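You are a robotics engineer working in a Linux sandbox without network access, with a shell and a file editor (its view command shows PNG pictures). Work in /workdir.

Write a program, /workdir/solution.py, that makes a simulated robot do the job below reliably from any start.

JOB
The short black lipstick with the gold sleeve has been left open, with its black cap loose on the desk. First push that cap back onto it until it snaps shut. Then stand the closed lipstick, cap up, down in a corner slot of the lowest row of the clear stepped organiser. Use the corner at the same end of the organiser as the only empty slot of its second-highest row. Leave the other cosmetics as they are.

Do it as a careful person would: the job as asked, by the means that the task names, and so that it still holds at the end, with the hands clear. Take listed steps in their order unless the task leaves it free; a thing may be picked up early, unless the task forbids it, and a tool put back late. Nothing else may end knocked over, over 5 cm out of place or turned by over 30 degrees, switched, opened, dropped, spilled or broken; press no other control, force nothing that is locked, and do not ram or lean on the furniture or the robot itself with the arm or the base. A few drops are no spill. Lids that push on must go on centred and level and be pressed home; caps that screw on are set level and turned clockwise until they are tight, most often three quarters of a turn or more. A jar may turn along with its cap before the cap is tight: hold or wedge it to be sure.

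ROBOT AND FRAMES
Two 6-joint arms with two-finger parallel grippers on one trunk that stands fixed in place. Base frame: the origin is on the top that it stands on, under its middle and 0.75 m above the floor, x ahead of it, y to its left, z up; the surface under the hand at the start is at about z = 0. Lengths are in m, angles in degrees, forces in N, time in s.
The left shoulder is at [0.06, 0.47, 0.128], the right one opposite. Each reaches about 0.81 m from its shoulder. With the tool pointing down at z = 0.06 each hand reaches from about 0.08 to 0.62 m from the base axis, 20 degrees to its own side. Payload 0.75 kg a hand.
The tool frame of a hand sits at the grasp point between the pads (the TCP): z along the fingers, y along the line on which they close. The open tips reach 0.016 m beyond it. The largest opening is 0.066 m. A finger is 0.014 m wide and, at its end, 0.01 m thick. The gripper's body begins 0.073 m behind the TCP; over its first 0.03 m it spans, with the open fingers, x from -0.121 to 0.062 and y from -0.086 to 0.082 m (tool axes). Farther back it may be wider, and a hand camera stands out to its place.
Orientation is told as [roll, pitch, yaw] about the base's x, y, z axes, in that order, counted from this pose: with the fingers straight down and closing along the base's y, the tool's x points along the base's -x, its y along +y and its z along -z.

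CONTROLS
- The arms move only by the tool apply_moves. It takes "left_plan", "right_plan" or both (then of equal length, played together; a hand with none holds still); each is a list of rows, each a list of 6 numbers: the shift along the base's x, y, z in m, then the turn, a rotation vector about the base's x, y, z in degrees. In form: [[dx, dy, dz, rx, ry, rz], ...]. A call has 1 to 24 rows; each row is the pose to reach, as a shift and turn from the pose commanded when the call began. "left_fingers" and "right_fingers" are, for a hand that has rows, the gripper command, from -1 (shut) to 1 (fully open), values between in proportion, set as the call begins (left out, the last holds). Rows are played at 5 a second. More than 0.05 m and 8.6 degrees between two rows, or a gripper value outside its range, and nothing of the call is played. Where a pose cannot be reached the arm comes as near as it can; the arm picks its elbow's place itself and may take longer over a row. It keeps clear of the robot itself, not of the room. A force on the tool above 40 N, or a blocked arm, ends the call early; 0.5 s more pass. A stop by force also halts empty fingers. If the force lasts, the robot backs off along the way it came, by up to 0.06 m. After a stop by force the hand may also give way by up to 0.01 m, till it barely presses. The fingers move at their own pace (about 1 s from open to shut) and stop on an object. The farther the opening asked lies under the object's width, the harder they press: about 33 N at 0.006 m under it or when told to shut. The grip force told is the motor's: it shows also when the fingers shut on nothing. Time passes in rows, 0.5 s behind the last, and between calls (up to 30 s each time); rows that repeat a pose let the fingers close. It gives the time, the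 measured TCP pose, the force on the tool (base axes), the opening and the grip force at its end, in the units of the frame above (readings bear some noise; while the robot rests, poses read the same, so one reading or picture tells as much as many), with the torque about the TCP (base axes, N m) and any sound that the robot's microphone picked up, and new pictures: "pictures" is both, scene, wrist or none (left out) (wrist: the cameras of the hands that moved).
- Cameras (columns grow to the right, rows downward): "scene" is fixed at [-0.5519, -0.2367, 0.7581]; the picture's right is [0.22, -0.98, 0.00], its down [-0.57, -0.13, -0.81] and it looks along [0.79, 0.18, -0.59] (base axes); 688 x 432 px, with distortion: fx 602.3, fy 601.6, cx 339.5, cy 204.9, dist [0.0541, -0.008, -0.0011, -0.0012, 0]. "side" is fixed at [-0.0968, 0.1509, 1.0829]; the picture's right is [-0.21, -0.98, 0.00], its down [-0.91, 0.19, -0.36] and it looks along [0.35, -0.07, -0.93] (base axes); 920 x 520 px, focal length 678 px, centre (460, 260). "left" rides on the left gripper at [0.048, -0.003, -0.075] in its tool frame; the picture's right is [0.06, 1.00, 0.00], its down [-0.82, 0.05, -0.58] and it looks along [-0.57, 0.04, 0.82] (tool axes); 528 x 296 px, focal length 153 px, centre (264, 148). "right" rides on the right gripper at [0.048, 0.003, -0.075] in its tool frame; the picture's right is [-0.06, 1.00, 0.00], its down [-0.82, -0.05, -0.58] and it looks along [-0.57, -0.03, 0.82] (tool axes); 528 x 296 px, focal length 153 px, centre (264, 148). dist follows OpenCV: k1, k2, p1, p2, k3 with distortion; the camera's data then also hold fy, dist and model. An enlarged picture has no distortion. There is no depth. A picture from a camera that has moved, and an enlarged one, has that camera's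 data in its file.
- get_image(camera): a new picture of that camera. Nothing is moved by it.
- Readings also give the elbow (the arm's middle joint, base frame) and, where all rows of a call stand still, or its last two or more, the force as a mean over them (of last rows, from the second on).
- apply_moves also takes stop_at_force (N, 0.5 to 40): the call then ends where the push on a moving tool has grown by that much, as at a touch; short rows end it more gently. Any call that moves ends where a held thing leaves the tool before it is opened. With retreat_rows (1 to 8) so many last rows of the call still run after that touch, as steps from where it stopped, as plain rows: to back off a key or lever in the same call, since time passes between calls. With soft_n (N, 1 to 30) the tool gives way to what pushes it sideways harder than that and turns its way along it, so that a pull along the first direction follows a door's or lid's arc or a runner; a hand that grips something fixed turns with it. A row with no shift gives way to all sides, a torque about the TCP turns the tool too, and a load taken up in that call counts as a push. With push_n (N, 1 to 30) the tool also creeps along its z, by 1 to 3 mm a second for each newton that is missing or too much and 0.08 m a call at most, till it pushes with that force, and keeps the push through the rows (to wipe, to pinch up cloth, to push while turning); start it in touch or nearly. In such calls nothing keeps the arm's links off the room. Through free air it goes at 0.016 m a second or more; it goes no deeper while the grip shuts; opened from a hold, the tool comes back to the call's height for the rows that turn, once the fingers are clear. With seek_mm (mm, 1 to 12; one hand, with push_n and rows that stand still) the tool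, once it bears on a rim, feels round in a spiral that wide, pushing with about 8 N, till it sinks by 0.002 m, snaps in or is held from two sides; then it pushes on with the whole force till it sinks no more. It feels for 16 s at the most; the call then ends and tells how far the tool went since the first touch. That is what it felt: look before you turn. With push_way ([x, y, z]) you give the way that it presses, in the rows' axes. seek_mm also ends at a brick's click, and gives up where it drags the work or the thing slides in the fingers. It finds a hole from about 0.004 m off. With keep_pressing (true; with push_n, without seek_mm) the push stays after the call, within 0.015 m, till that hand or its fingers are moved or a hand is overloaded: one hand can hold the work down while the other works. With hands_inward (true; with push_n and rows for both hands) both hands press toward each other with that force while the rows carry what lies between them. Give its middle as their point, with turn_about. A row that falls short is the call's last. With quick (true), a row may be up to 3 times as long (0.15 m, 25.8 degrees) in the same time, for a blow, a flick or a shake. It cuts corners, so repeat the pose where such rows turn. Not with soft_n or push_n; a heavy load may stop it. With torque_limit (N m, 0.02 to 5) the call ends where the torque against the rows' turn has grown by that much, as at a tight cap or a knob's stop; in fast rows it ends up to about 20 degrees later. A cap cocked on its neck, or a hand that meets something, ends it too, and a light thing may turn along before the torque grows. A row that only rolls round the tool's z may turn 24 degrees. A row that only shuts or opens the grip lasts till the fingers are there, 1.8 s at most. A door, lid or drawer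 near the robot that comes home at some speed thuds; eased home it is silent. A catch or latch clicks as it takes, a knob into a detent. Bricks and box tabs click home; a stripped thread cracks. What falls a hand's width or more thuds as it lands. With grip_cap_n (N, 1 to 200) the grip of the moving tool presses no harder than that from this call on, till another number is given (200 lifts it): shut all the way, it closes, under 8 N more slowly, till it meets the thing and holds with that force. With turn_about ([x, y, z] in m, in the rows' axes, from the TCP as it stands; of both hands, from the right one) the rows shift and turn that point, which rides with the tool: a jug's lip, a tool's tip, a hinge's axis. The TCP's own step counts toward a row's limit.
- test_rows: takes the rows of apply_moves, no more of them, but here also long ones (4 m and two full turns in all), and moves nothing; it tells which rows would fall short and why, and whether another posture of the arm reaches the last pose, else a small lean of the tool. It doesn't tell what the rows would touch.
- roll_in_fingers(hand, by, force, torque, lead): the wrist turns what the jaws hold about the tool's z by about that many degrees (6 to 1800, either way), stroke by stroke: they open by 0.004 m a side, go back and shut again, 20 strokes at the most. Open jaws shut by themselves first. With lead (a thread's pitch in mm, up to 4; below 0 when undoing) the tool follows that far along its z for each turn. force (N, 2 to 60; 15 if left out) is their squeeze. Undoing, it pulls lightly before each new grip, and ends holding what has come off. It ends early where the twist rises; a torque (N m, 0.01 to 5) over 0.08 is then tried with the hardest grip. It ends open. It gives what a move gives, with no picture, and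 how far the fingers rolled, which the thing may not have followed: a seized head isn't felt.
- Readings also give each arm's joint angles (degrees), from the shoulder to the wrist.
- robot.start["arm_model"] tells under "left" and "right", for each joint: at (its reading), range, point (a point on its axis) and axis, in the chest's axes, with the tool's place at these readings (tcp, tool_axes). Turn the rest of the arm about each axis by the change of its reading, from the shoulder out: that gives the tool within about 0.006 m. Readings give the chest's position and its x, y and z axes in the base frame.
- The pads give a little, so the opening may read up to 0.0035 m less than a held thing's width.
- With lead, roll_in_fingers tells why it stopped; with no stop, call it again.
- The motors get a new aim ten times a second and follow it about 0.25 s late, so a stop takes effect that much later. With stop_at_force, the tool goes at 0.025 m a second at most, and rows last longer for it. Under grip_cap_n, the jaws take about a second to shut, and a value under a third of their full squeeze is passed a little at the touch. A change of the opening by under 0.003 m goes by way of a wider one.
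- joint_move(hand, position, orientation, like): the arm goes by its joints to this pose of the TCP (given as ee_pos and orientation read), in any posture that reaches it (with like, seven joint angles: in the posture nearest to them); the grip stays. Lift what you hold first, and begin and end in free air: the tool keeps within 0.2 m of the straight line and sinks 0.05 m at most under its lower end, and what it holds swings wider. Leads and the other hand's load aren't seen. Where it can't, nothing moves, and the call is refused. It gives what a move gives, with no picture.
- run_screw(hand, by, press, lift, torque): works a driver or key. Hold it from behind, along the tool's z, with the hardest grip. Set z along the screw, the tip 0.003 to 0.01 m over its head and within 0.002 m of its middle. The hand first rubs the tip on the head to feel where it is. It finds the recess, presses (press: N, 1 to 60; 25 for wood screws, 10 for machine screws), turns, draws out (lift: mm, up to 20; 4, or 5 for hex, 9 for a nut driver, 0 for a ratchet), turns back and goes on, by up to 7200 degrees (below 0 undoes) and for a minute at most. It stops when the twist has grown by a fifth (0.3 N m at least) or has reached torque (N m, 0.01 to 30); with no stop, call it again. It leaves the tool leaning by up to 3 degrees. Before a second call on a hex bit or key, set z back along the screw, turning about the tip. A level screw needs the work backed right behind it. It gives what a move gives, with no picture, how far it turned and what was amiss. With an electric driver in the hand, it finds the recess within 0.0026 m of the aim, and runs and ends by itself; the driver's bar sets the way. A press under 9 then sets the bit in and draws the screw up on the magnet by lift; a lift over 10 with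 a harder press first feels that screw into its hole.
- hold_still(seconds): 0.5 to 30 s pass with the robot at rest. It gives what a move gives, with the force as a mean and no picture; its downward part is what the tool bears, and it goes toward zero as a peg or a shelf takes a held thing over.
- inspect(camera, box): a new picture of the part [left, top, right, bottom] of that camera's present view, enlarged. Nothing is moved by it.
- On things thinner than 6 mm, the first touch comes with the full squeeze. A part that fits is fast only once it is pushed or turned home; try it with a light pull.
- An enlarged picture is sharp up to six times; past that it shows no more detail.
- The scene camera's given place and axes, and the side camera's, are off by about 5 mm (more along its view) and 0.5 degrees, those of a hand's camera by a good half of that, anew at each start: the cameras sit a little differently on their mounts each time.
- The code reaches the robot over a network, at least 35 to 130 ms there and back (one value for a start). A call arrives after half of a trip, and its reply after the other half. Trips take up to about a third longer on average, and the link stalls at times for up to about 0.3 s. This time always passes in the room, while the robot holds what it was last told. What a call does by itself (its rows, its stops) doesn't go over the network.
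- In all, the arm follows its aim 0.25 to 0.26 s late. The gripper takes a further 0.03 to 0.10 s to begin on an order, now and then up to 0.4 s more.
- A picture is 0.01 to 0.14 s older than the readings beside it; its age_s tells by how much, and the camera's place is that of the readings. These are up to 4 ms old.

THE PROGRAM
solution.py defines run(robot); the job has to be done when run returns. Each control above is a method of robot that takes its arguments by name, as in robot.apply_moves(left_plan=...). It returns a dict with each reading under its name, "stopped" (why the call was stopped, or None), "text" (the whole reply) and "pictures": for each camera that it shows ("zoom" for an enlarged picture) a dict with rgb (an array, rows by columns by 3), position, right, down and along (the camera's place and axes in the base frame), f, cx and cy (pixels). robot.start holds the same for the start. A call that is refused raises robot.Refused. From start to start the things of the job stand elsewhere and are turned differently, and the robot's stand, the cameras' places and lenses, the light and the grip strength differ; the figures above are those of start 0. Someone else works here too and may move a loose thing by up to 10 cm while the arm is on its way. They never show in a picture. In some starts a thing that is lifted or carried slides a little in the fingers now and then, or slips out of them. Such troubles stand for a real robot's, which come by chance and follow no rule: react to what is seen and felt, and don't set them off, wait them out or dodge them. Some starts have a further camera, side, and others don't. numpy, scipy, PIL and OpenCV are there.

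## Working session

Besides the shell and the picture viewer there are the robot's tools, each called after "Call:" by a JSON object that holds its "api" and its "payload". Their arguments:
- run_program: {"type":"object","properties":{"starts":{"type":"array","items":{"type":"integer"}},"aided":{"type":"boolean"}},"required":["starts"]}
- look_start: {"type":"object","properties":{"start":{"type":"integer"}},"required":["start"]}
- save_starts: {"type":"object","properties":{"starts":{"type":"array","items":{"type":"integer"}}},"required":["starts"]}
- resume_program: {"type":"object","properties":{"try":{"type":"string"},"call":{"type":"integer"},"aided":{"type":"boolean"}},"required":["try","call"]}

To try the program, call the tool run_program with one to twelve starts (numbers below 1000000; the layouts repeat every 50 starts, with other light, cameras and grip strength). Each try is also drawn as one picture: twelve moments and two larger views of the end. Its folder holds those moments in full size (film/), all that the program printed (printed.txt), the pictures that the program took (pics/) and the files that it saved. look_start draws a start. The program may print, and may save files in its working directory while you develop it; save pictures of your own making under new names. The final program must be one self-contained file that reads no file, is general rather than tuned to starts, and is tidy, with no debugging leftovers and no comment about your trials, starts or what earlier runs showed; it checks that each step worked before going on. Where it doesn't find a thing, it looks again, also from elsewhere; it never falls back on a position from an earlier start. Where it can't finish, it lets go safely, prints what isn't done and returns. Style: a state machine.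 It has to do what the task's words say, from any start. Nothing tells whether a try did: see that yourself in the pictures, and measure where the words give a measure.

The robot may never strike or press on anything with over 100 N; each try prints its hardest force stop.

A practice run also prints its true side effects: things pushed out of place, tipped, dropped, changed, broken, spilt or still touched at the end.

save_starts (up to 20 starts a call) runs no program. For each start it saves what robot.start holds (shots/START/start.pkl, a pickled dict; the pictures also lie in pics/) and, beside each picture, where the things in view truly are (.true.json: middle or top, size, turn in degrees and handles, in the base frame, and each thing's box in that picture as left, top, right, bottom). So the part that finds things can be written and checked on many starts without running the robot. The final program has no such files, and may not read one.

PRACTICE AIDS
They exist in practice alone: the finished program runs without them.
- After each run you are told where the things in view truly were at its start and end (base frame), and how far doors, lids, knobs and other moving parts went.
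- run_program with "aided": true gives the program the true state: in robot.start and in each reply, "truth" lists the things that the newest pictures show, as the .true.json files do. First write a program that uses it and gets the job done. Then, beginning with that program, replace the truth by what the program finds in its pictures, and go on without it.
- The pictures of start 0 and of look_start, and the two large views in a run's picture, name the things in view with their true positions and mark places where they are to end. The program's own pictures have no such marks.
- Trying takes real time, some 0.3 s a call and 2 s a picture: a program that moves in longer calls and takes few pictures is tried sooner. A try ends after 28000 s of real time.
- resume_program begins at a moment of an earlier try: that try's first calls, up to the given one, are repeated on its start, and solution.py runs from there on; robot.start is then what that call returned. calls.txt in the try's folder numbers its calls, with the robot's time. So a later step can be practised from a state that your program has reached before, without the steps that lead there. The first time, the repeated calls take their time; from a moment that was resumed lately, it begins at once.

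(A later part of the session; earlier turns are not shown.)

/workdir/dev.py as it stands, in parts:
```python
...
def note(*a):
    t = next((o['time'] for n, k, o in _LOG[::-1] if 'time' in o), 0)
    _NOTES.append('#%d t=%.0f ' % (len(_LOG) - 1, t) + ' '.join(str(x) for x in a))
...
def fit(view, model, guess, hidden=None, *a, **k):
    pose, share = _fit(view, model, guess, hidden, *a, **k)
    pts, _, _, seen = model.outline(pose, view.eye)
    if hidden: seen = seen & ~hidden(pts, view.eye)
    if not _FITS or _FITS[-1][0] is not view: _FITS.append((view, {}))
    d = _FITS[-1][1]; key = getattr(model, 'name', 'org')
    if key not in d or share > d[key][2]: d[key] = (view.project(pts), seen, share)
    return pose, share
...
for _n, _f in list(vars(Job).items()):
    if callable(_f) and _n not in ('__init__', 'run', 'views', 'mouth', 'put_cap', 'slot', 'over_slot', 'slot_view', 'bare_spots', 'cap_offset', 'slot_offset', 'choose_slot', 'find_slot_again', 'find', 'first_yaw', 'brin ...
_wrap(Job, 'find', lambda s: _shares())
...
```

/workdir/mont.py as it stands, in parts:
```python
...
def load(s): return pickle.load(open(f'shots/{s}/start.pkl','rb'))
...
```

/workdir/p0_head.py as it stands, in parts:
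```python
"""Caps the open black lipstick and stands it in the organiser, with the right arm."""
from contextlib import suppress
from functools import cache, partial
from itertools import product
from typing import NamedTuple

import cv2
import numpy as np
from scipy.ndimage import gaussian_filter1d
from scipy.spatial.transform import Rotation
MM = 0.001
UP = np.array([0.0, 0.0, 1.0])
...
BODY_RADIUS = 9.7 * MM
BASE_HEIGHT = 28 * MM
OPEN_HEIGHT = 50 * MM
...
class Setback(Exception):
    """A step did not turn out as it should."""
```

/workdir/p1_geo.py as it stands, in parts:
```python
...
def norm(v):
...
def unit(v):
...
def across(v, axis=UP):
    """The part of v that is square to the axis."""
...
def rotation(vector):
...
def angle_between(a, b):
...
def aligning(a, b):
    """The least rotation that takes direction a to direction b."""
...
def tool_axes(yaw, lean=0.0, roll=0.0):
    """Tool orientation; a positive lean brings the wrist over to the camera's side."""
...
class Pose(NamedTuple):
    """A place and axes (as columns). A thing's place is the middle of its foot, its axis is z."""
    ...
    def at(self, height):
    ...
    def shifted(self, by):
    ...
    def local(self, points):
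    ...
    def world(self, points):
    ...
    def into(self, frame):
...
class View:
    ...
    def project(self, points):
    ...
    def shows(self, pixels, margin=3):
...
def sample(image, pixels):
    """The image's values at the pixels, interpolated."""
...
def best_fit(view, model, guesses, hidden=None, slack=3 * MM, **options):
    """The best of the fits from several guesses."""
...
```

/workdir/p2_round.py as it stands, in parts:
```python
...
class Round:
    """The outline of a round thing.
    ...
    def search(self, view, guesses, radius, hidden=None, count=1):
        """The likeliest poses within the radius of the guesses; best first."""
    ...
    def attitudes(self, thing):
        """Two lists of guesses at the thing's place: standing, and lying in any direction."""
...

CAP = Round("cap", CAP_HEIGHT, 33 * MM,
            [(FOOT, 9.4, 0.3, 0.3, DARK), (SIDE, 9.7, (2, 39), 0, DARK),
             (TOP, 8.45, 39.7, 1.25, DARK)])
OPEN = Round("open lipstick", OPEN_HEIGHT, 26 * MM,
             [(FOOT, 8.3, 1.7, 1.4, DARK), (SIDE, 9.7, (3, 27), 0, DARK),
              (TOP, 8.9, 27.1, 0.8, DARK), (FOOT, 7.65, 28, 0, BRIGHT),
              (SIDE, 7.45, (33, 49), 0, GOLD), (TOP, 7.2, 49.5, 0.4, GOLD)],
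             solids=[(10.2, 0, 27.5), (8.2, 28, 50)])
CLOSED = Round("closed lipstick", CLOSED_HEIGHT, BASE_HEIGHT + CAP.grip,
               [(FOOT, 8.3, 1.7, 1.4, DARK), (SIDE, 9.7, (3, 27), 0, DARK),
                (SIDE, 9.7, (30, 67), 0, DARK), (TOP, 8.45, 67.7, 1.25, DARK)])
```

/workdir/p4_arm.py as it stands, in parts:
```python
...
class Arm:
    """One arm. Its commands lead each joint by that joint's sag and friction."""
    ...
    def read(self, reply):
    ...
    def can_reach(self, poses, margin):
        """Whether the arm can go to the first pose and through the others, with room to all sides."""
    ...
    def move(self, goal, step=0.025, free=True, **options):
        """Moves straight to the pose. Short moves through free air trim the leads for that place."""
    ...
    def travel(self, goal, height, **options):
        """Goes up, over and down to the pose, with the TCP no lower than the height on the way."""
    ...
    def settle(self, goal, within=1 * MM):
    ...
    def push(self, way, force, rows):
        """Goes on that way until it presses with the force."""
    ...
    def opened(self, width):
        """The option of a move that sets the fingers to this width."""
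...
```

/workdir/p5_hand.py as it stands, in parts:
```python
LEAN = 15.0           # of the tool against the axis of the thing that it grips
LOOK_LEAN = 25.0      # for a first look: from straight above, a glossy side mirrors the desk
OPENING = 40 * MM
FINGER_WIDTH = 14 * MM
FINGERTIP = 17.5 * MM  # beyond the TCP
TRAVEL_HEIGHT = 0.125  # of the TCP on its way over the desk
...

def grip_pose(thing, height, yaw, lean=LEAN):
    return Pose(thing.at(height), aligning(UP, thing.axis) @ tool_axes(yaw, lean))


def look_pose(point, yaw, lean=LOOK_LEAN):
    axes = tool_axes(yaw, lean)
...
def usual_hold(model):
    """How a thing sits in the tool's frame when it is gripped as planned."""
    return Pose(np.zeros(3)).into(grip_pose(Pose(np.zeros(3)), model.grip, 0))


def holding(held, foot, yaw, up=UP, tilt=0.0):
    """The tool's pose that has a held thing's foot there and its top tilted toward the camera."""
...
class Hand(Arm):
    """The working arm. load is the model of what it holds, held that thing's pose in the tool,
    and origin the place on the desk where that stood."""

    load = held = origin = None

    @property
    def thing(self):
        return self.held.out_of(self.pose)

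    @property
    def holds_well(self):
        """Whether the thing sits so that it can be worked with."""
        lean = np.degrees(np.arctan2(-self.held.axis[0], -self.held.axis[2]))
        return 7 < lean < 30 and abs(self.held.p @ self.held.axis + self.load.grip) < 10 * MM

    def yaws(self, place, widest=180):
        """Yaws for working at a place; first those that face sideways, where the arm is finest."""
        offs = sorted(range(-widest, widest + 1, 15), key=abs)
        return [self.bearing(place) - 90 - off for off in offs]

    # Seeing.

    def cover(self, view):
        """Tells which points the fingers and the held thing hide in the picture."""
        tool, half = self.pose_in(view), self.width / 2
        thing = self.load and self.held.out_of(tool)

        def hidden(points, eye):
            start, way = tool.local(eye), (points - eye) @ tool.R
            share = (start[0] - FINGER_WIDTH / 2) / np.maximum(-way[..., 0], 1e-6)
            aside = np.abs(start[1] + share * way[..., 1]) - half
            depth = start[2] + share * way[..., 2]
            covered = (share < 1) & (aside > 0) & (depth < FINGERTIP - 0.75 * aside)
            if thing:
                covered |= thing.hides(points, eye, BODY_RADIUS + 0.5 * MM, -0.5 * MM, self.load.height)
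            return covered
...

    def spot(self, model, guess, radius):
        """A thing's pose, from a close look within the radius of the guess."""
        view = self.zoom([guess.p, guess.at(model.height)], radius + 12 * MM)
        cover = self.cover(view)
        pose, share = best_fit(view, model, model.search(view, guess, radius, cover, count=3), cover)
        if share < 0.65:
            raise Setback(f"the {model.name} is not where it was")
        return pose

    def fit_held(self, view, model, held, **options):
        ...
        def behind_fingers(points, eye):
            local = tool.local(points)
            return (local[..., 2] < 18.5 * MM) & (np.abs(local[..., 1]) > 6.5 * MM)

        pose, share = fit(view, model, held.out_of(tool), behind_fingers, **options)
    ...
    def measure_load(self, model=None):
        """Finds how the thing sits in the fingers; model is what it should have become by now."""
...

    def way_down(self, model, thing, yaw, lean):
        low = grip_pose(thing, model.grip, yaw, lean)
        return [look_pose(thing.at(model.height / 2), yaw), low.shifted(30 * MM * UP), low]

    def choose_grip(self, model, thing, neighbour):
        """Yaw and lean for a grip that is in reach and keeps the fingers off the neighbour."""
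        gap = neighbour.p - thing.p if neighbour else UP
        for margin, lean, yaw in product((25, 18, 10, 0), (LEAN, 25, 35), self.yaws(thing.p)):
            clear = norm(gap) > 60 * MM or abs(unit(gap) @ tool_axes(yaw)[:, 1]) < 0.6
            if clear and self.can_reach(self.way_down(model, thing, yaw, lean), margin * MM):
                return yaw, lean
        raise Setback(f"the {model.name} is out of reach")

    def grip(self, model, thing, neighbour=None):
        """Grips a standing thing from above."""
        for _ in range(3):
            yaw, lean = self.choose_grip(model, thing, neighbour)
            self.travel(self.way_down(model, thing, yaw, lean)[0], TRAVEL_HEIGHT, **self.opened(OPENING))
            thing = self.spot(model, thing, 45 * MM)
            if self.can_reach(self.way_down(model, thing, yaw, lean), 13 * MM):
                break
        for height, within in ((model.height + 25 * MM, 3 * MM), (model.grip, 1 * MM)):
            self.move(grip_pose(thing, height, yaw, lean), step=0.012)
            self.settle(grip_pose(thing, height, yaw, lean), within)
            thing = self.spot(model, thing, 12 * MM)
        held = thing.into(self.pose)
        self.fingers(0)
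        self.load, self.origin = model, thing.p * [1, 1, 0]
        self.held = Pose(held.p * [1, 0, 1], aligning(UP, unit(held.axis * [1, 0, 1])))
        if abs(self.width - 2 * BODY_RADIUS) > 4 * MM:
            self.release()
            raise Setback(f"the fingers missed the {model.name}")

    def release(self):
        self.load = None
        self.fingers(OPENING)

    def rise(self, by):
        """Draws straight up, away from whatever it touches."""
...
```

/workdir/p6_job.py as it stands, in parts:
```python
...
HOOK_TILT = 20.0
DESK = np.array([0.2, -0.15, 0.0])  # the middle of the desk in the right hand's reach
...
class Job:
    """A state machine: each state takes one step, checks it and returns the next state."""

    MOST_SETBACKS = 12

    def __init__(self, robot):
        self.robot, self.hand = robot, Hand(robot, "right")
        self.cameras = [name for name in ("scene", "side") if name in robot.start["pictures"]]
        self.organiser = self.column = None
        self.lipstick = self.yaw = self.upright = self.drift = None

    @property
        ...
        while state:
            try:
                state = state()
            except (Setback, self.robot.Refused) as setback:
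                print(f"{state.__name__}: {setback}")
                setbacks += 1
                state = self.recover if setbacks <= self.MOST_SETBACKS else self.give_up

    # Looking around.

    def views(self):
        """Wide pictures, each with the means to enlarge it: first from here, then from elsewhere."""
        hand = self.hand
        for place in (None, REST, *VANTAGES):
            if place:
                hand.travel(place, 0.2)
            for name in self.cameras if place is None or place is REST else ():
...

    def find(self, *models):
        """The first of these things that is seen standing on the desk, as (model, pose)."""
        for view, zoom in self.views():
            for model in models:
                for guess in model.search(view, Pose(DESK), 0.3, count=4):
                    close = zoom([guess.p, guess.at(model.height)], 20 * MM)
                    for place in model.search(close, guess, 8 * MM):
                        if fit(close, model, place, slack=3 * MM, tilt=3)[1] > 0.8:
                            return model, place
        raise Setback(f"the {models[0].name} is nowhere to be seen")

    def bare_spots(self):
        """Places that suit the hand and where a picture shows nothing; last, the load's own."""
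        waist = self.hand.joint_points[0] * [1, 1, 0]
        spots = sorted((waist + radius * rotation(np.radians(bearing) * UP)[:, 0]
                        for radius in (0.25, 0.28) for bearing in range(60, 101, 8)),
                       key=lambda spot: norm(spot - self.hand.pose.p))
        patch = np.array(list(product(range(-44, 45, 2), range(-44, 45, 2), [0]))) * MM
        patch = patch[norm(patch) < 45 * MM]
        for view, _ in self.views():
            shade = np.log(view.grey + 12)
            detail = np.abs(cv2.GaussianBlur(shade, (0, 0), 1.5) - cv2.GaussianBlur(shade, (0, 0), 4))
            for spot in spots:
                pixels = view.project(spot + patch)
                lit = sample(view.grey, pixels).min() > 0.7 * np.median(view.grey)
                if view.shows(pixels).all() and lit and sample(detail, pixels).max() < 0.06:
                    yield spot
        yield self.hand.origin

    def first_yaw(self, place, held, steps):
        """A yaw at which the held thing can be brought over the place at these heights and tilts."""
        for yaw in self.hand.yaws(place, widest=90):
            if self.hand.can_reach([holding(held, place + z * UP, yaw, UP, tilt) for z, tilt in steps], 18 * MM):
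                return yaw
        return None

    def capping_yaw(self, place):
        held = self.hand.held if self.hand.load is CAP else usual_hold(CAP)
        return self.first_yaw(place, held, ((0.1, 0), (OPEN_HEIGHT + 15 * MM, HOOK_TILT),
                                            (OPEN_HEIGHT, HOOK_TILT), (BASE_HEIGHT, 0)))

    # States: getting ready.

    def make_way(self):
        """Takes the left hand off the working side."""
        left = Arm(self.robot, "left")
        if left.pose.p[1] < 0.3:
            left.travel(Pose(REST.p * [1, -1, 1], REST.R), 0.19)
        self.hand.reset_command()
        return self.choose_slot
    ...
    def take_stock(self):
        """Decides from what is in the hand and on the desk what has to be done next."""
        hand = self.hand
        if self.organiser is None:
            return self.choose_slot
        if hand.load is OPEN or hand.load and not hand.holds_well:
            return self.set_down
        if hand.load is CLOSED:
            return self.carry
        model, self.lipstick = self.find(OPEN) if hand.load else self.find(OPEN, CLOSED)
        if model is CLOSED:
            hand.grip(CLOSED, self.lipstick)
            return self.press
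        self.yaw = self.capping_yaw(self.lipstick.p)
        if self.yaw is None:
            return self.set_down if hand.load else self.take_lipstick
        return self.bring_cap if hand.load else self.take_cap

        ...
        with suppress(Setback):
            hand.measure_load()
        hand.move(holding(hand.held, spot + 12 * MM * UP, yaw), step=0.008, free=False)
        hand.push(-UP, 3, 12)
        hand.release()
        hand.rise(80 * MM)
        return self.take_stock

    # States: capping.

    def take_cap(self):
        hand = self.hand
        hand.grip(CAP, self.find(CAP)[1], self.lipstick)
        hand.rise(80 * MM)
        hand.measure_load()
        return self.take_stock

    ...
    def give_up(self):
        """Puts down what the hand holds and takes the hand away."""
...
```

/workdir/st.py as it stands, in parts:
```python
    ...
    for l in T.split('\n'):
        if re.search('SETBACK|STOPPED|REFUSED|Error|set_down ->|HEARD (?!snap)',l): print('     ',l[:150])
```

```bash
cd /workdir && python3 - <<'E'
def sub(f,a,b,n=1):
    s=open(f).read(); assert s.count(a)>=1,(f,a); open(f,'w').write(s.replace(a,b) if n==0 else s.replace(a,b,n))
sub('p0_head.py','from contextlib import suppress\n','from collections import Counter\nfrom contextlib import suppress\n')
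sub('p2_round.py','''

CAP = Round(''','''
    def right_way_round(self, view, thing):
        """A lying thing's pose, told from its nearer end: the foot has a hole or a red label."""
        flipped = Pose(thing.at(self.height), thing.R * [1, -1, -1])
        near, far = sorted((thing, flipped), key=lambda pose: norm(pose.p - view.eye))
        upper = unit(across(UP, near.axis))
        arc = np.array([rotation(turn * near.axis) @ upper for turn in np.linspace(-1.8, 1.8, 25)])
        middle, *rim = view.project(near.p + np.array([3, 8, 8.5, 9])[:, None, None] * MM * arc)
        grey, gold = (np.median(sample(image, middle)) for image in (view.grey, view.gold))
        hollow = grey < 0.5 * np.median(sample(view.grey, np.array(rim)).max(0))
        return near if hollow or gold > 0.3 * grey + 5 else far


CAP = Round(''')
f='p5_hand.py'
sub(f,'''OPENING = 40 * MM
''','''LOW_LEAN = -20.0      # for a thing that lies, so that it can be stood up with the same grip
OPENING = 40 * MM
''')
sub(f,'''

def grip_pose(thing, height, yaw, lean=LEAN):
    return Pose(thing.at(height), aligning(UP, thing.axis) @ tool_axes(yaw, lean))
''','''HAND_BODY = np.array(list(product(range(-121, 63, 3), range(-86, 83, 3), (-73, -88, -103)))) * MM


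def grip_pose(model, thing, yaw, lean=LEAN, above=0.0):
    """The tool's pose for a grip; at a thing that lies, the fingertips stay just off the desk."""
    forward = tool_axes(yaw)[:, 0]
    turn = aligning(max(UP, forward, -forward, key=lambda way: way @ thing.axis), thing.axis)
    above += 0 if thing.stands else 11 * MM
    return Pose(thing.at(model.grip) + above * turn[:, 2], turn @ tool_axes(yaw, lean))


def footprint(tool):
    """The part of the desk over which the hand's body is too low to pass a standing lipstick."""
    points = tool.world(HAND_BODY)
    return across(points[points[:, 2] < OPEN_HEIGHT + 5 * MM])
''')
sub(f,'grip_pose(Pose(np.zeros(3)), model.grip, 0)','grip_pose(model, Pose(np.zeros(3)), 0)')
sub(f,'''    @property
    def holds_well(self):
        """Whether the thing sits so that it can be worked with."""
        lean = np.degrees(np.arctan2(-self.held.axis[0], -self.held.axis[2]))
        return 7 < lean < 30 and abs(self.held.p @ self.held.axis + self.load.grip) < 10 * MM
''','''    @property
    def lean(self):
        """Of the tool against the axis of the held thing."""
        return np.degrees(np.arctan2(-self.held.axis[0], -self.held.axis[2]))

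    @property
    def reach_down(self):
        """From the TCP to the held thing's foot, along its axis."""
        return -self.held.p @ self.held.axis

    @property
    def holds_well(self):
        """Whether the thing sits so that it can be worked with."""
        return 7 < self.lean < 30 and abs(self.reach_down - self.load.grip) < 10 * MM

    def resting(self, spot, yaw):
        """The tool's pose that has the thing stand on the spot, or lie there if the grip is unfit."""
        steepest = 45 + 0.6 * self.reach_down / MM  # beyond it, the camera would touch the desk
        if -30 < self.lean < steepest + 15:
            return holding(self.held, spot, yaw, tilt=min(steepest - self.lean, 0))
        axis = unit(across(tool_axes(yaw) @ self.held.axis))
        return holding(self.held, spot + BODY_RADIUS * UP - self.load.height / 2 * axis, yaw, axis)
''')
sub(f,'''    def spot(self, model, guess, radius):
        """A thing's pose, from a close look within the radius of the guess."""
        view = self.zoom([guess.p, guess.at(model.height)], radius + 12 * MM)
        cover = self.cover(view)
        pose, share = best_fit(view, model, model.search(view, guess, radius, cover, count=3), cover)
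        if share < 0.65:
            raise Setback(f"the {model.name} is not where it was")
        return pose
''','''    def spot(self, model, guess, radius, any_way=False):
        """A thing's pose, from a close look within the radius of the guess."""
        view = self.zoom([guess.p, guess.at(model.height)], radius + 12 * MM)
        cover = self.cover(view)
        likely = [pose for guesses in (model.attitudes(guess) if any_way else [[guess]])
                  for pose in model.search(view, guesses, radius, cover, count=3)]
        pose, share = best_fit(view, model, likely, cover)
        if share < 0.65:
            raise Setback(f"the {model.name} is not where it was")
        if any_way and not pose.stands and model is not OPEN:
            return model.right_way_round(view, pose)
        return pose
''')
sub(f,'''            local = tool.local(points)
            return (local[..., 2] < 18.5 * MM) & (np.abs(local[..., 1]) > 6.5 * MM)
''','''            x, y, z = tool.local(points).T / MM
            return (x < 10) & (np.abs(y) > 6.5) & (z < 18.5)
''')
s=open(f).read()
a=s.index('    def way_down('); b=s.index('        held = thing.into(self.pose)')
s=s[:a]+'''    def way_down(self, model, thing, yaw, lean):
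        low = grip_pose(model, thing, yaw, lean)
        return [look_pose(thing.at(model.height / 2), yaw), low.shifted(30 * MM * UP), low]

    def choose_grip(self, model, thing, neighbour):
        """Yaw and lean for a grip that is in reach and keeps the hand off the neighbour."""
        if thing.stands:
            grips = list(product((LEAN, 25, 35), self.yaws(thing.p)))
        else:
            along = np.degrees(np.arctan2(thing.axis[1], thing.axis[0]))
            grips = [(LOW_LEAN, along), *product((5, 20, 35), (along, along + 180))]
        for margin, (lean, yaw) in product((25, 18, 10, 0), grips):
            way = self.way_down(model, thing, yaw, lean)
            if neighbour:
                gap = across(neighbour.p - way[-1].p)
                beside = norm(gap) < 60 * MM and abs(unit(gap) @ tool_axes(yaw)[:, 1]) > 0.6
                if beside or (norm(footprint(way[-1]) - neighbour.p) < 25 * MM).any():
                    continue
            if self.can_reach(way, margin * MM):
                return yaw, lean
        raise Setback(f"the {model.name} is out of reach")

    def grip(self, model, thing, neighbour=None):
        """Grips a thing on the desk from above."""
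        for _ in range(4):
            yaw, lean = self.choose_grip(model, thing, neighbour)
            self.travel(self.way_down(model, thing, yaw, lean)[0], TRAVEL_HEIGHT, **self.opened(OPENING))
            expected, thing = thing, self.spot(model, thing, 45 * MM, any_way=True)
            if (angle_between(expected.axis, thing.axis) < 25
                    and self.can_reach(self.way_down(model, thing, yaw, lean), 13 * MM)):
                break
        for above, within in ((model.height - model.grip + 25 * MM, 3 * MM), (0, 1 * MM)):
            self.move(grip_pose(model, thing, yaw, lean, above), step=0.012)
            self.settle(grip_pose(model, thing, yaw, lean, above), within)
            thing = self.spot(model, thing, 12 * MM)
'''+s[b:]
open(f,'w').write(s)

f='p6_job.py'
s=open(f).read()
a=s.index('    MOST_SETBACKS = 12'); b=s.index('    # Looking around.')
s=s[:a]+'''    MOST_STEPS = 100
    MOST_RETRIES = 4  # after setbacks of one kind

    def __init__(self, robot):
        self.robot, self.hand = robot, Hand(robot, "right")
        self.cameras = [name for name in ("scene", "side") if name in robot.start["pictures"]]
        self.setbacks = Counter()
        self.organiser = self.column = None
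        self.model = self.lipstick = self.yaw = self.upright = self.drift = None

    @property
    def snapped(self):
        return "snap" in self.hand.heard

    def run(self):
        state = self.make_way
        for _ in range(self.MOST_STEPS):
            try:
                state = state()
            except (Setback, self.robot.Refused) as setback:
                print(f"{state.__name__}: {setback}")
                self.setbacks[str(setback)] += 1
                if self.setbacks[str(setback)] > self.MOST_RETRIES:
                    break
                state = self.recover
            if state is None:
                return
        self.give_up()

'''+s[b:]
a=s.index('    def find(self'); b=s.index('    # States: getting ready.')
s=s[:a]+'''    def find(self, *models):
        """The first of these things that is seen, as (model, pose). After a setback it may lie."""
        for (view, zoom), lying, model in ((pictures, lying, model) for pictures in self.views()
                                           for lying in range(1 + bool(self.setbacks)) for model in models):
            for guess in model.search(view, model.attitudes(Pose(DESK))[lying], 0.3, count=4):
                close = zoom([guess.p, guess.at(model.height)], 20 * MM)
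                for place in model.search(close, model.attitudes(guess)[lying], 8 * MM):
                    if fit(close, model, place, slack=3 * MM, tilt=3)[1] > 0.8:
                        return model, place
        raise Setback(f"the {models[0].name} is nowhere to be seen")

    def bare_spots(self):
        """Places and yaws to set the load down where a picture shows nothing; last, its own place."""
        hand = self.hand
        waist = across(hand.joint_points[0])
        spots = sorted((waist + radius * rotation(np.radians(bearing) * UP)[:, 0]
                        for radius in (0.25, 0.28) for bearing in range(60, 101, 8)),
                       key=lambda spot: norm(spot - hand.pose.p))
        patch = np.array(list(product(range(-44, 45, 2), range(-44, 45, 2), [0]))) * MM
        patch = patch[norm(patch) < 45 * MM]
        for view, _ in self.views():
            shade = np.log(view.grey + 12)
            detail = np.abs(cv2.GaussianBlur(shade, (0, 0), 1.5) - cv2.GaussianBlur(shade, (0, 0), 4))
            for spot in spots:
                for yaw in hand.yaws(spot, widest=90):
                    pixels = view.project(np.vstack([spot + patch, footprint(hand.resting(spot, yaw))]))
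                    lit = sample(view.grey, pixels).min() > 0.7 * np.median(view.grey)
                    if view.shows(pixels).all() and lit and sample(detail, pixels).max() < 0.06:
                        yield spot, yaw
        yield from product([hand.origin], hand.yaws(hand.origin))

    def capping_yaw(self, place):
        """A yaw at which the hand has room to put the cap on a lipstick at that place, or None."""
        held = self.hand.held if self.hand.load is CAP else usual_hold(CAP)
        steps = ((0.1, 0), (OPEN_HEIGHT + 15 * MM, HOOK_TILT), (OPEN_HEIGHT, HOOK_TILT), (BASE_HEIGHT, 0))
        for yaw in self.hand.yaws(place, widest=90):
            if self.hand.can_reach([holding(held, place + z * UP, yaw, UP, tilt) for z, tilt in steps], 18 * MM):
                return yaw
        return None

'''+s[b:]
a=s.index('        model, self.lipstick = self.find(OPEN) if'); b=s.index('    # States: capping.')
s=s[:a]+'''        self.model, self.lipstick = self.find(OPEN) if hand.load else self.find(OPEN, CLOSED)
        if self.model is OPEN and self.lipstick.stands:
            self.yaw = self.capping_yaw(self.lipstick.p)
            if self.yaw is not None:
                return self.bring_cap if hand.load else self.take_cap
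        return self.set_down if hand.load else self.take_lipstick

    def take_lipstick(self):
        """Grips the lipstick: to go on with it if it stands capped, else to stand it in a good place."""
        hand = self.hand
        hand.grip(self.model, self.lipstick, self.find(CAP)[1] if self.model is OPEN else None)
        if hand.load is CLOSED and hand.holds_well:
            return self.press
        hand.rise(30 * MM)
        hand.measure_load()
        return self.set_down

    def set_down(self):
        """Sets the held thing down on a bare part of the desk."""
        hand = self.hand
        for spot, yaw in self.bare_spots():
            if hand.can_reach([hand.resting(spot + z * UP, yaw) for z in (0.08, 0)], 18 * MM):
                break
        else:
            raise Setback("there is no room on the desk")
        hand.travel(hand.resting(spot + 25 * MM * UP, yaw), 0.08 + hand.load.grip)
        with suppress(Setback):
            hand.measure_load()
        if hand.load:
            hand.move(hand.resting(spot + 12 * MM * UP, yaw), step=0.008, free=False)
            hand.push(-UP, 3, 12)
            hand.release()
            hand.rise(80 * MM)
        return self.take_stock

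'''+s[b:]
open(f,'w').write(s)
E
sed -i "s/'first_yaw', //" dev.py
cat > x_drop.py <<'E'

# practice only: lets the held thing fall at chosen moments
import os as _os, re as _re, sys as _sys
_N = int((_re.findall(r'start(\d+)', _os.getcwd()) or ['0'])[-1])
_rng = np.random.default_rng(_N)
_todo = [('take_cap', _rng.uniform(.7, 1)) if _N % 2 else ('bring_cap', _rng.uniform(.1, .6)), ('carry', _rng.uniform(.45, .9))]
_play = Arm.play
def _stack():
    f, out = _sys._getframe(), []
    while f: out.append(f.f_code.co_name); f = f.f_back
    return out
def _dplay(self, poses, **o):
    if _todo and getattr(self, 'load', None) and _todo[0][0] in _stack() and not o and len(poses) > 8:
        when, share = _todo.pop(0)
        k = max(int(share * (len(poses) - 3)), 1)
        _play(self, poses[:k])
        kick = [p.shifted(np.r_[_kick * (i % 4), 0]) for i, p in enumerate([poses[k - 1]] * 4)] if when != 'bring_cap' else poses[k:k + 4]
        _play(self, kick, **self.opened(0.04))
        _play(self, (poses[k:] if when != 'bring_cap' else poses[k + 4:]) + [poses[-1]] * 2, **self.opened(0))
        note('FORCED DROP', when, self.pose.p * 1000)
    else: _play(self, poses, **o)
_kick = _rng.normal(0, .008, 2)
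Arm.play = _dplay
E
sed -i "s/'SETBACK|STOPPED/'FORCED|SETBACK|STOPPED/" st.py
./mk.sh dev.py x_drop.py; python3 -c "from lib import *"
```

```text
(no output)
```

Call:
{"api": "run_program", "payload": {"starts": [175,178,179], "aided": true}}

```text
start 175: the program ran to its end; ended at 742 s after 287 calls; force stops 0; side effects: none; picture: runs/031_start175/film.png
truly, at the start (base frame, m): black lipstick middle [0.063, -0.17, 0.014], turned -28.0 degrees; front row sixth slot top [0.35, -0.18, 0.003], turned -89.0 degrees; square dusty pink lip gloss wand middle [0.401, -0.051, 0.079], turned -90.0 degrees; beige square lip gloss wand middle [0.427, -0.05, 0.103], turned -90.0 degrees; square mauve-pink lip gloss wand middle [0.401, -0.076, 0.078], turned -90.0 degrees; plum lip gloss wand middle [0.427, -0.072, 0.103], turned -90.0 degrees; black-capped rosewood lip gloss wand middle [0.401, -0.105, 0.078], turned -90.0 degrees; dark teal lip gloss wand middle [0.427, -0.097, 0.103], turned -90.0 degrees; lilac lip gloss wand middle [0.268, -0.033, 0.009], turned -6.0 degrees; square dusty pink lip gloss middle [0.401, -0.051, 0.054], turned -90.0 degrees; coral lip gloss wand middle [0.299, -0.044, 0.007], turned 4.0 degrees; beige square lip gloss middle [0.427, -0.05, 0.074], turned -90.0 degrees; red and white lipstick middle [0.237, -0.031, 0.01], turned 174.0 degrees; lilac lip gloss middle [0.266, -0.055, 0.008], turned -6.0 degrees; square mauve-pink lip gloss middle [0.401, -0.076, 0.054], turned -90.0 degrees; black-capped terracotta lip gloss wand middle [0.402, -0.131, 0.078], turned -90.0 degrees
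truly, at the end (base frame, m): black lipstick middle [0.351, -0.177, 0.017], turned 5.0 degrees; front row sixth slot top [0.351, -0.179, 0.003], turned -89.0 degrees; cream jar lid middle [0.298, -0.573, 0.05], turned -115.0 degrees; purple exercise book middle [0.33, 0.442, 0.01], turned -85.0 degrees; sweet tub lid middle [0.451, -0.58, 0.109], turned -128.0 degrees; plastic sticker wallet middle [0.353, 0.475, 0.014], turned -72.0 degrees; colourful sticker magazine middle [0.351, 0.415, 0.006], turned -87.0 degrees; powder compact catch middle [0.378, -0.496, 0.01], slid to -0.0 (shut 0.0, open 0.002); powder compact lid middle [0.4, -0.516, 0.025], turned to 0.1 degrees (shut 0.0, open 100.0); lower puzzle magazine middle [0.343, 0.419, 0.002], turned -87.0 degrees; green mouse mat middle [0.412, -0.413, 0.001], turned -93.0 degrees; white cream jar middle [0.298, -0.573, 0.027], turned -115.0 degrees; pink piglet powder compact middle [0.4, -0.516, 0.008], turned -132.0 degrees; yellow lip gloss middle [0.328, -0.278, 0.011], turned -102.0 degrees; yellow lip gloss wand middle [0.349, -0.282, 0.011], turned -102.0 degrees; black sunglasses middle [0.548, -0.431, 0.094], turned -98.0 degrees
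truly, parts that move: powder compact lid turns from 0 (shut) to 100 (open) degrees: 0.1 at the start, 0.1 to 0.1 on the way, 0.1 at the end; powder compact catch slides from 0 (shut) to 2 (open) mm: -0 at the start, -0 to -0 on the way, -0 at the end; black lipstick sleeve turns from 0 (shut) to 300 (open) degrees: -0 at the start, -0 to 2.3 on the way, 2.3 at the end; black lipstick bullet slides from 0 (shut) to 14 (open) mm: -0 at the start, -0 to -0 on the way, -0 at the end
take_cap: the cap is not in the fingers
carry: the closed lipstick is not in the fingers
set_down: the arm stopped short: stopped in row 13 (right hand): the held thing left the tool; the commanded pose is now the measured one
Done: the lipstick is capped and stands in the corner slot.

start 178: the program ran to its end; ended at 295 s after 176 calls; force stops 0; side effects: none; picture: runs/031_start178/film.png
truly, at the start (base frame, m): black lipstick middle [0.041, -0.171, 0.014], turned 180.0 degrees; front row sixth slot top [0.35, -0.18, 0.003], turned -89.0 degrees; canister lid middle [0.494, 0.618, 0.108], turned -30.0 degrees; lamp head middle [0.55, 0.62, 0.153], turned to -0.1 degrees (shut -15.0, open 50.0); plastic sticker wallet middle [0.353, 0.474, 0.014], turned -72.0 degrees; white charger plug middle [0.573, 0.494, 0.087], turned -131.0 degrees; purple exercise book middle [0.33, 0.442, 0.01], turned -85.0 degrees; mint pen cap middle [0.566, 0.321, 0.13], turned -59.0 degrees; white charger cord middle [0.498, 0.566, 0.039]; colourful sticker magazine middle [0.351, 0.415, 0.006], turned -87.0 degrees; lower puzzle magazine middle [0.343, 0.419, 0.002], turned -87.0 degrees; short black pen cap middle [0.581, 0.325, 0.123], turned -58.0 degrees; green-capped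 pen cap middle [0.552, 0.292, 0.123], turned -59.0 degrees; yellow lamb figure middle [0.526, 0.424, 0.026], turned -55.0 degrees; clear green box lid middle [0.592, 0.434, 0.073], turned to -0.0 degrees (shut 0.0, open 115.0); red and white canister middle [0.494, 0.618, 0.056], turned -30.0 degrees
truly, at the end (base frame, m): black lipstick middle [0.35, -0.178, 0.017], turned 146.0 degrees; front row sixth slot top [0.35, -0.18, 0.003], turned -89.0 degrees; canister lid middle [0.494, 0.618, 0.108], turned -30.0 degrees; lamp head middle [0.55, 0.62, 0.153], turned to -0.1 degrees (shut -15.0, open 50.0); plastic sticker wallet middle [0.353, 0.474, 0.014], turned -72.0 degrees; cream jar lid middle [0.298, -0.573, 0.05], turned -115.0 degrees; white charger plug middle [0.573, 0.494, 0.087], turned -131.0 degrees; purple exercise book middle [0.33, 0.442, 0.01], turned -85.0 degrees; mint pen cap middle [0.566, 0.321, 0.13], turned -59.0 degrees; white charger cord middle [0.498, 0.566, 0.039]; sweet tub lid middle [0.451, -0.58, 0.109], turned -128.0 degrees; colourful sticker magazine middle [0.351, 0.415, 0.006], turned -87.0 degrees; lower puzzle magazine middle [0.343, 0.419, 0.002], turned -87.0 degrees; powder compact lid middle [0.4, -0.516, 0.025], turned to 0.1 degrees (shut 0.0, open 100.0); short black pen cap middle [0.581, 0.325, 0.123], turned -58.0 degrees; yellow lamb figure middle [0.526, 0.424, 0.026], turned -55.0 degrees
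truly, parts that move: lamp head turns from -15 (shut) to 50 (open) degrees: -0.1 at the start, -0.1 to -0.1 on the way, -0.1 at the end; clear green box lid turns from 0 (shut) to 115 (open) degrees: -0 at the start, -0 to -0 on the way, -0 at the end; black lipstick sleeve turns from 0 (shut) to 300 (open) degrees: -0 at the start, -0 to 1.8 on the way, 1.7 at the end; black lipstick bullet slides from 0 (shut) to 14 (open) mm: -0 at the start, -0 to -0 on the way, -0 at the end; powder compact catch slides from 0 (shut) to 2 (open) mm: -0 at the start, -0 to -0 on the way, -0 at the end; powder compact lid turns from 0 (shut) to 100 (open) degrees: 0.1 at the start, 0.1 to 0.1 on the way, 0.1 at the end
bring_cap: the cap is not in the fingers
carry: the closed lipstick is not in the fingers
Done: the lipstick is capped and stands in the corner slot.

start 179: the program ran to its end; ended at 291 s after 137 calls; force stops 0; side effects: none; picture: runs/031_start179/film.png
truly, at the start (base frame, m): black lipstick middle [0.114, -0.13, 0.014], turned 154.0 degrees; front row sixth slot top [0.35, -0.18, 0.003], turned -89.0 degrees; square dusty pink lip gloss wand middle [0.401, -0.051, 0.079], turned -90.0 degrees; square mauve-pink lip gloss wand middle [0.401, -0.077, 0.078], turned -90.0 degrees; beige square lip gloss wand middle [0.427, -0.05, 0.103], turned -90.0 degrees; plum lip gloss wand middle [0.427, -0.072, 0.103], turned -90.0 degrees; black-capped rosewood lip gloss wand middle [0.401, -0.105, 0.078], turned -90.0 degrees; dark teal lip gloss wand middle [0.427, -0.097, 0.103], turned -90.0 degrees; black-capped terracotta lip gloss wand middle [0.402, -0.131, 0.078], turned -90.0 degrees; pink rosette lip gloss wand middle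 [0.427, -0.124, 0.102], turned -90.0 degrees; lilac lip gloss wand middle [0.268, -0.033, 0.009], turned -6.0 degrees; square dusty pink lip gloss middle [0.401, -0.051, 0.054], turned -90.0 degrees; coral lip gloss wand middle [0.299, -0.044, 0.007], turned 4.0 degrees; lilac lip gloss middle [0.266, -0.055, 0.008], turned -6.0 degrees; red and white lipstick middle [0.237, -0.031, 0.01], turned 174.0 degrees; coral lip gloss middle [0.301, -0.068, 0.007], turned 4.0 degrees
truly, at the end (base frame, m): black lipstick middle [0.114, -0.13, 0.014], turned 154.0 degrees; front row sixth slot top [0.35, -0.18, 0.003], turned -89.0 degrees; cream jar lid middle [0.298, -0.573, 0.05], turned -115.0 degrees; purple exercise book middle [0.33, 0.442, 0.01], turned -85.0 degrees; plastic sticker wallet middle [0.353, 0.474, 0.014], turned -72.0 degrees; colourful sticker magazine middle [0.351, 0.415, 0.006], turned -87.0 degrees; sweet tub lid middle [0.451, -0.58, 0.109], turned -128.0 degrees; lower puzzle magazine middle [0.343, 0.419, 0.002], turned -87.0 degrees; powder compact catch middle [0.378, -0.497, 0.01], slid to -0.0 (shut 0.0, open 0.002); powder compact lid middle [0.4, -0.516, 0.025], turned to 0.1 degrees (shut 0.0, open 100.0); green mouse mat middle [0.412, -0.414, 0.001], turned -93.0 degrees; yellow lip gloss middle [0.328, -0.278, 0.011], turned -102.0 degrees; white cream jar middle [0.298, -0.573, 0.027], turned -115.0 degrees; yellow lip gloss wand middle [0.349, -0.282, 0.011], turned -102.0 degrees; pink piglet powder compact middle [0.4, -0.516, 0.008], turned -132.0 degrees; black sunglasses middle [0.548, -0.431, 0.094], turned -98.0 degrees
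truly, parts that move: powder compact catch slides from 0 (shut) to 2 (open) mm: -0 at the start, -0 to -0 on the way, -0 at the end; black lipstick sleeve turns from 0 (shut) to 300 (open) degrees: -0 at the start, -0 to -0 on the way, -0 at the end; black lipstick bullet slides from 0 (shut) to 14 (open) mm: -0 at the start, -0 to -0 on the way, -0 at the end; powder compact lid turns from 0 (shut) to 100 (open) degrees: 0.1 at the start, 0.1 to 0.1 on the way, 0.1 at the end
take_cap: the cap is not in the fingers
take_cap: the cap is out of reach
take_cap: the cap is out of reach
take_cap: the cap is out of reach
take_cap: the cap is out of reach
take_cap: the cap is out of reach
Not done: the lipstick is neither capped nor in its slot.
```

```bash
cd /workdir && for s in 175 178 179; do echo == $s; sed -n '/FORCED/,$p' runs/031_start$s/notes.txt | grep -v -E "cap_offset|slot_offset|find_slot|take_stock ->|capping_yaw" | cut -c1-130 | head -60; done
```

```text
== 175
#24 t=44 FORCED DROP take_cap [130.  -56.2 116.8]
#25 t=45 SETBACK in measure_load : the cap is not in the fingers | cap=0.91
#26 t=46 recover -> take_stock 
#28 t=46 find -> open lipstick P[  69.7 -171.9    0. ] ax[0. 0.] open=1.00
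#35 t=46 find -> cap P[134.7 -56.    9.7] ax[57.3  0. ] cap=1.00
#36 t=46 choose_grip -> 0.0 -20.0 
#38 t=62 spot -> P[127.4 -64.1   6.2] ax[57.3  0.3] cap=1.00
#41 t=67 spot -> P[126.9 -57.6  11.7] ax[57.3  0.7] cap=1.00
#44 t=71 spot -> P[128.1 -57.9  11.3] ax[57.3  0.6] cap=0.98
#45 t=73 grip -> None held P[26.4 -0.  21.5] ax[-53.8  -0. ] w=18.6 cap=0.98
#48 t=78 measure_load -> None held P[26.6 -2.1 22.2] ax[-53.7  -0.3] w=18.6 cap=1.00
#48 t=78 take_cap -> take_stock 
#54 t=89 measure_load -> None held P[26.6 -2.1 22.2] ax[-53.7  -0.2] w=18.6 cap=1.00
#56 t=94 push -> None [ 111.9 -224.9   35.1] F[-0.79, -0.39, 5.25]
#59 t=101 set_down -> take_stock 
#89 t=264 find -> open lipstick P[  69.7 -171.9    0. ] ax[0. 0.] open=1.00
#92 t=264 find -> cap P[ 121.2 -219.4    0. ] ax[0. 0.] cap=1.00
#93 t=264 choose_grip -> -13.7 15.0 
#96 t=274 spot -> P[ 112.6 -227.6   -2.3] ax[1. 2.] cap=0.91
#99 t=278 spot -> P[ 113.  -224.1   -0.8] ax[0.7 1.6] cap=0.92
#101 t=280 spot -> P[ 114.5 -223.6   -0.8] ax[0.3 1.8] cap=0.94
#102 t=282 grip -> None held P[ 7.9  0.  32.2] ax[-14.4  -0. ] w=18.7 cap=0.94
#105 t=288 measure_load -> None held P[ 7.4 -2.2 32.3] ax[-13.6   0.3] w=18.7 cap=0.96
#105 t=288 take_cap -> take_stock 
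#107 t=288 find -> open lipstick P[  69.7 -171.9    0. ] ax[0. 0.] open=1.00
#110 t=292 measure_load -> None held P[ 7.4 -2.2 32.1] ax[-13.3   0.3] w=18.7 cap=0.96
#111 t=292 spot -> P[  62.  -181.7   -2.7] ax[0.4 2.3] open=0.90
#113 t=295 spot -> P[  61.6 -179.2   -1.4] ax[0.7 1.8] open=0.85
#115 t=298 spot -> P[  63.9 -181.4   -2.8] ax[0.1 2.6] open=0.96
#115 t=298 bring_cap -> hook drift [-2.3  2.2  1.3]
#123 t=306 hook -> slide_on 
#134 t=320 slide_on -> press 
#135 t=322 HEARD snap
#135 t=322 push -> None [  63.4 -170.2   58.8] F[-1.11, 2.4, 15.6]
#138 t=326 measure_load -> None held P[14.5 -2.8 59.4] ax[-14.4   0.7] w=18.9 clos=0.99
#138 t=326 press -> take_stock 
#140 t=331 HEARD thud
#141 t=333 FORCED DROP carry [  63.2 -171.7  188.4]
#142 t=338 SETBACK in measure_load : the closed lipstick is not in the fingers | clos=0.99
#143 t=339 recover -> take_stock 
#146 t=339 find -> closed lipstick P[ 22.3 -89.4   9.7] ax[ 28.6 -49.6] clos=0.89
#149 t=339 choose_grip -> 120.0 5 
#152 t=391 spot -> P[ 17.3 -93.7   7.2] ax[ 33.6 -46.2] clos=0.95
#155 t=395 spot -> P[ 17.7 -93.9   7. ] ax[ 33.4 -46.6] clos=0.95
#157 t=398 spot -> P[ 18.5 -93.7   6.8] ax[ 33.4 -46.6] clos=0.95
#158 t=400 grip -> None held P[-60.3  -0.   16.7] ax[57. -0.] w=18.3 clos=0.95
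#161 t=403 measure_load -> None held P[-60.8  -2.4  16.6] ax[57.1 -0.3] w=18.3 clos=0.91
#161 t=403 take_lipstick -> set_down 
#164 t=407 STOPPED stopped in row 13 (right hand): the held thing left the tool; the commanded pose is now the measured one
#164 t=407 HEARD thud
#168 t=407 SETBACK in set_down : the arm stopped short: stopped in row 13 (right hand): the held thing left the tool; the commande
#169 t=408 SETBACK in measure_load : the closed lipstick is not in the fingers | clos=0.91
#169 t=408 recover -> take_stock 
#175 t=408 find -> closed lipstick P[ 115.6 -222.1    9.7] ax[-28.6  49.6] clos=0.99
#177 t=408 choose_grip -> 120.0 5 
#179 t=458 spot -> P[  74.4 -162.6    9. ] ax[ 33.2 -46.5] clos=1.00
#180 t=458 choose_grip -> -54.5 -20.0 
#184 t=473 spot -> P[  66.6 -169.2    2.2] ax[ 33.2 -46.4] clos=0.98
#187 t=478 spot -> P[  68.4 -163.6   10.6] ax[ 33.  -46.8] clos=1.00
#189 t=480 spot -> P[  69.9 -162.7   12. ] ax[ 32.9 -46.9] clos=0.98
== 178
#28 t=43 FORCED DROP bring_cap [  18.5 -163.7  134. ]
#28 t=43 SETBACK in measure_load : the cap is not in the fingers | open=0.99
#29 t=44 recover -> take_stock 
#31 t=44 find -> open lipstick P[  31.6 -162.     0. ] ax[0. 0.] open=0.98
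#47 t=44 find -> cap P[134.7 -96.7   9.7] ax[-56.   11.9] cap=1.00
#49 t=44 choose_grip -> 168.0 5 
#53 t=95 spot -> P[ 87.3 -81.9  16.1] ax[ 54.5 -17.4] cap=1.00
#54 t=95 choose_grip -> -17.7 -20.0 
#58 t=111 spot -> P[ 94.8 -89.9   3.9] ax[ 54.7 -16.9] cap=1.00
#61 t=116 spot -> P[101.8 -79.6  11.7] ax[ 54.3 -18. ] cap=1.00
#63 t=118 spot -> P[103.  -79.4  11.4] ax[ 54.3 -18.1] cap=1.00
#64 t=121 grip -> None held P[25.9  0.  22.2] ax[-53.8  -0. ] w=18.6 cap=1.00
#67 t=126 measure_load -> None held P[26.   3.4 21.5] ax[-53.9   0.7] w=18.6 cap=0.93
#67 t=126 take_cap -> take_stock 
#74 t=138 measure_load -> None held P[25.6  3.6 22.3] ax[-53.3   0.7] w=18.6 cap=0.93
#76 t=143 push -> None [ 123.5 -189.8   35.7] F[-0.85, -6.16, 3.87]
#79 t=150 set_down -> take_stock 
#81 t=150 find -> open lipstick P[  31.6 -162.     0. ] ax[0. 0.] open=0.99
#84 t=150 find -> cap P[ 120.8 -180.3    0. ] ax[0. 0.] cap=0.99
#85 t=150 choose_grip -> -11.8 15.0 
#88 t=161 spot -> P[ 123.  -193.8   -4.8] ax[ 3.2 -0.5] cap=0.98
#91 t=165 spot -> P[ 127.8 -190.7   -1.9] ax[ 2.7 -0.9] cap=0.92
#94 t=169 spot -> P[ 130.4 -191.2   -2.1] ax[ 2.1 -0.7] cap=0.96
#95 t=171 grip -> None held P[ 5.9 -0.  32.4] ax[-14.1  -0. ] w=18.6 cap=0.96
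#98 t=177 measure_load -> None held P[ 5.8  3.8 31.6] ax[-13.3   0.1] w=18.6 cap=0.92
#98 t=177 take_cap -> take_stock 
#100 t=177 find -> open lipstick P[  31.6 -162.     0. ] ax[0. 0.] open=0.99
#103 t=182 measure_load -> None held P[ 5.8  3.8 31.5] ax[-13.4   0.1] w=18.6 cap=0.90
#104 t=182 spot -> P[  33.3 -176.5   -4.2] ax[3.  0.4] open=0.99
#106 t=185 spot -> P[  35.7 -172.3   -2.1] ax[3.2 0. ] open=0.90
#108 t=188 spot -> P[  38.  -177.4   -4.2] ax[2.9 0.4] open=0.96
#108 t=188 bring_cap -> hook drift [-2.3  5.1  2.1]
#116 t=196 hook -> slide_on 
#127 t=210 slide_on -> press 
#128 t=213 HEARD snap
#128 t=213 push -> None [  38.5 -169.8   58.3] F[-0.26, 0.16, 15.38]
#131 t=217 measure_load -> None held P[11.7  3.4 59.4] ax[-12.7   0.4] w=18.6 clos=0.92
#131 t=217 press -> take_stock 
#134 t=222 FORCED DROP carry [  38.5 -173.   180.9]
#135 t=228 SETBACK in measure_load : the closed lipstick is not in the fingers | clos=0.92
#136 t=229 recover -> take_stock 
#138 t=229 find -> closed lipstick P[  30.6 -157.5    0. ] ax[0. 0.] clos=1.00
#139 t=229 choose_grip -> 5.4 15.0 
#141 t=238 spot -> P[  33.  -170.7   -5.3] ax[3.6 0.4] clos=1.00
#144 t=242 spot -> P[  35.7 -166.6   -2.1] ax[ 3.3 -0. ] clos=0.89
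#146 t=244 spot -> P[  37.9 -166.7   -2.2] ax[ 3.  -0.1] clos=0.91
#147 t=246 grip -> None held P[13.6 -0.  59.9] ax[-14.5  -0. ] w=18.6 clos=0.91
#147 t=246 take_lipstick -> press 
#148 t=249 push -> None [  38.4 -161.3   58.2] F[-0.06, 1.19, 15.65]
#151 t=253 measure_load -> None held P[14.   3.4 58.9] ax[-14.4   0.5] w=18.6 clos=0.93
#151 t=253 press -> take_stock 
#154 t=262 measure_load -> None held P[14.   3.5 58.7] ax[-14.2   0.4] w=18.6 clos=0.92
#157 t=265 measure_load -> None held P[14.1  3.5 58.9] ax[-14.4   0.4] w=18.6 clos=0.92
#159 t=269 carry -> lower 
#170 t=280 lower -> let_go 
#174 t=287 let_go -> finish 
#176 t=295 finish -> None 
== 179
#27 t=50 FORCED DROP take_cap [138.9 -49.  113.5]
#28 t=50 SETBACK in measure_load : the cap is not in the fingers | cap=0.90
#29 t=51 recover -> take_stock 
#31 t=51 find -> open lipstick P[ 117.9 -125.9    0. ] ax[0. 0.] open=0.96
#38 t=51 find -> cap P[104.2 -48.5   9.7] ax[57.3  0. ] cap=1.00
#39 t=51 choose_grip -> 0.0 -20.0 
#41 t=74 spot -> P[157.6 -45.7  16.6] ax[-56.5  -9.1] cap=0.85
#43 t=74 choose_grip -> -170.8 5 
#47 t=90 spot -> P[148.  -56.9  -0.3] ax[-56.5  -9.2] cap=1.00
#50 t=94 spot -> P[142.8 -48.    7.2] ax[-56.3 -10.3] cap=0.97
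#52 t=97 spot -> P[141.1 -46.6   7.8] ax[-56.3 -10.5] cap=0.97
#53 t=99 grip -> None held P[33.1 -0.   7. ] ax[-57.1  -0. ] w=18.2 cap=0.97
#56 t=104 measure_load -> None held P[34.6 -2.1  6.4] ax[-57.   -0.1] w=18.2 cap=1.00
#56 t=104 take_cap -> take_stock 
#63 t=120 measure_load -> None held P[34.5 -2.2  6.5] ax[-57.  -0.] w=18.2 cap=1.00
#65 t=125 push -> None [ 103.1 -188.2   21.9] F[0.93, 0.52, 5.27]
#68 t=133 set_down -> take_stock 
#70 t=133 find -> open lipstick P[ 117.9 -125.9    0. ] ax[0. 0.] open=0.97
#77 t=133 find -> cap P[ 105.  -176.     9.7] ax[-56.   11.9] cap=0.99
#78 t=133 choose_grip -> 168.0 -20.0 
#83 t=171 spot -> P[  69.9 -179.    -0.2] ax[56.8 -7.3] cap=1.00
#83 t=171 SETBACK in choose_grip : the cap is out of reach | cap=1.00
#84 t=173 recover -> take_stock 
#86 t=173 find -> open lipstick P[ 117.9 -125.9    0. ] ax[0. 0.] open=0.97
#92 t=173 find -> cap P[ 105.6 -175.7    9.7] ax[-56.   11.9] cap=0.99
#93 t=173 choose_grip -> 168.0 -20.0 
#95 t=195 spot -> P[  69.5 -178.9    0.1] ax[56.8 -7.3] cap=1.00
#95 t=195 SETBACK in choose_grip : the cap is out of reach | cap=1.00
#96 t=196 recover -> take_stock 
#98 t=196 find -> open lipstick P[ 117.9 -125.9    0. ] ax[0. 0.] open=0.97
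#105 t=196 find -> cap P[ 105.6 -175.7    9.7] ax[-56.   11.9] cap=0.99
#106 t=196 choose_grip -> 168.0 -20.0 
#108 t=220 spot -> P[  69.4 -179.1    0.1] ax[56.8 -7.4] cap=1.00
#108 t=220 SETBACK in choose_grip : the cap is out of reach | cap=1.00
#109 t=222 recover -> take_stock 
#111 t=222 find -> open lipstick P[ 117.9 -125.9    0. ] ax[0. 0.] open=0.97
#117 t=222 find -> cap P[ 105.  -176.     9.7] ax[-56.   11.9] cap=0.99
#118 t=222 choose_grip -> 168.0 -20.0 
#120 t=249 spot -> P[  70.  -179.2   -0.4] ax[56.8 -7.3] cap=1.00
#120 t=249 SETBACK in choose_grip : the cap is out of reach | cap=1.00
#121 t=251 recover -> take_stock 
#123 t=251 find -> open lipstick P[ 117.9 -125.9    0. ] ax[0. 0.] open=0.97
#129 t=251 find -> cap P[ 105.6 -175.7    9.7] ax[-56.   11.9] cap=0.98
#130 t=251 choose_grip -> 168.0 -20.0 
#132 t=274 spot -> P[  69.6 -179.2   -0.1] ax[56.8 -7.4] cap=1.00
#132 t=274 SETBACK in choose_grip : the cap is out of reach | cap=1.00
#137 t=291 give_up -> None 
```

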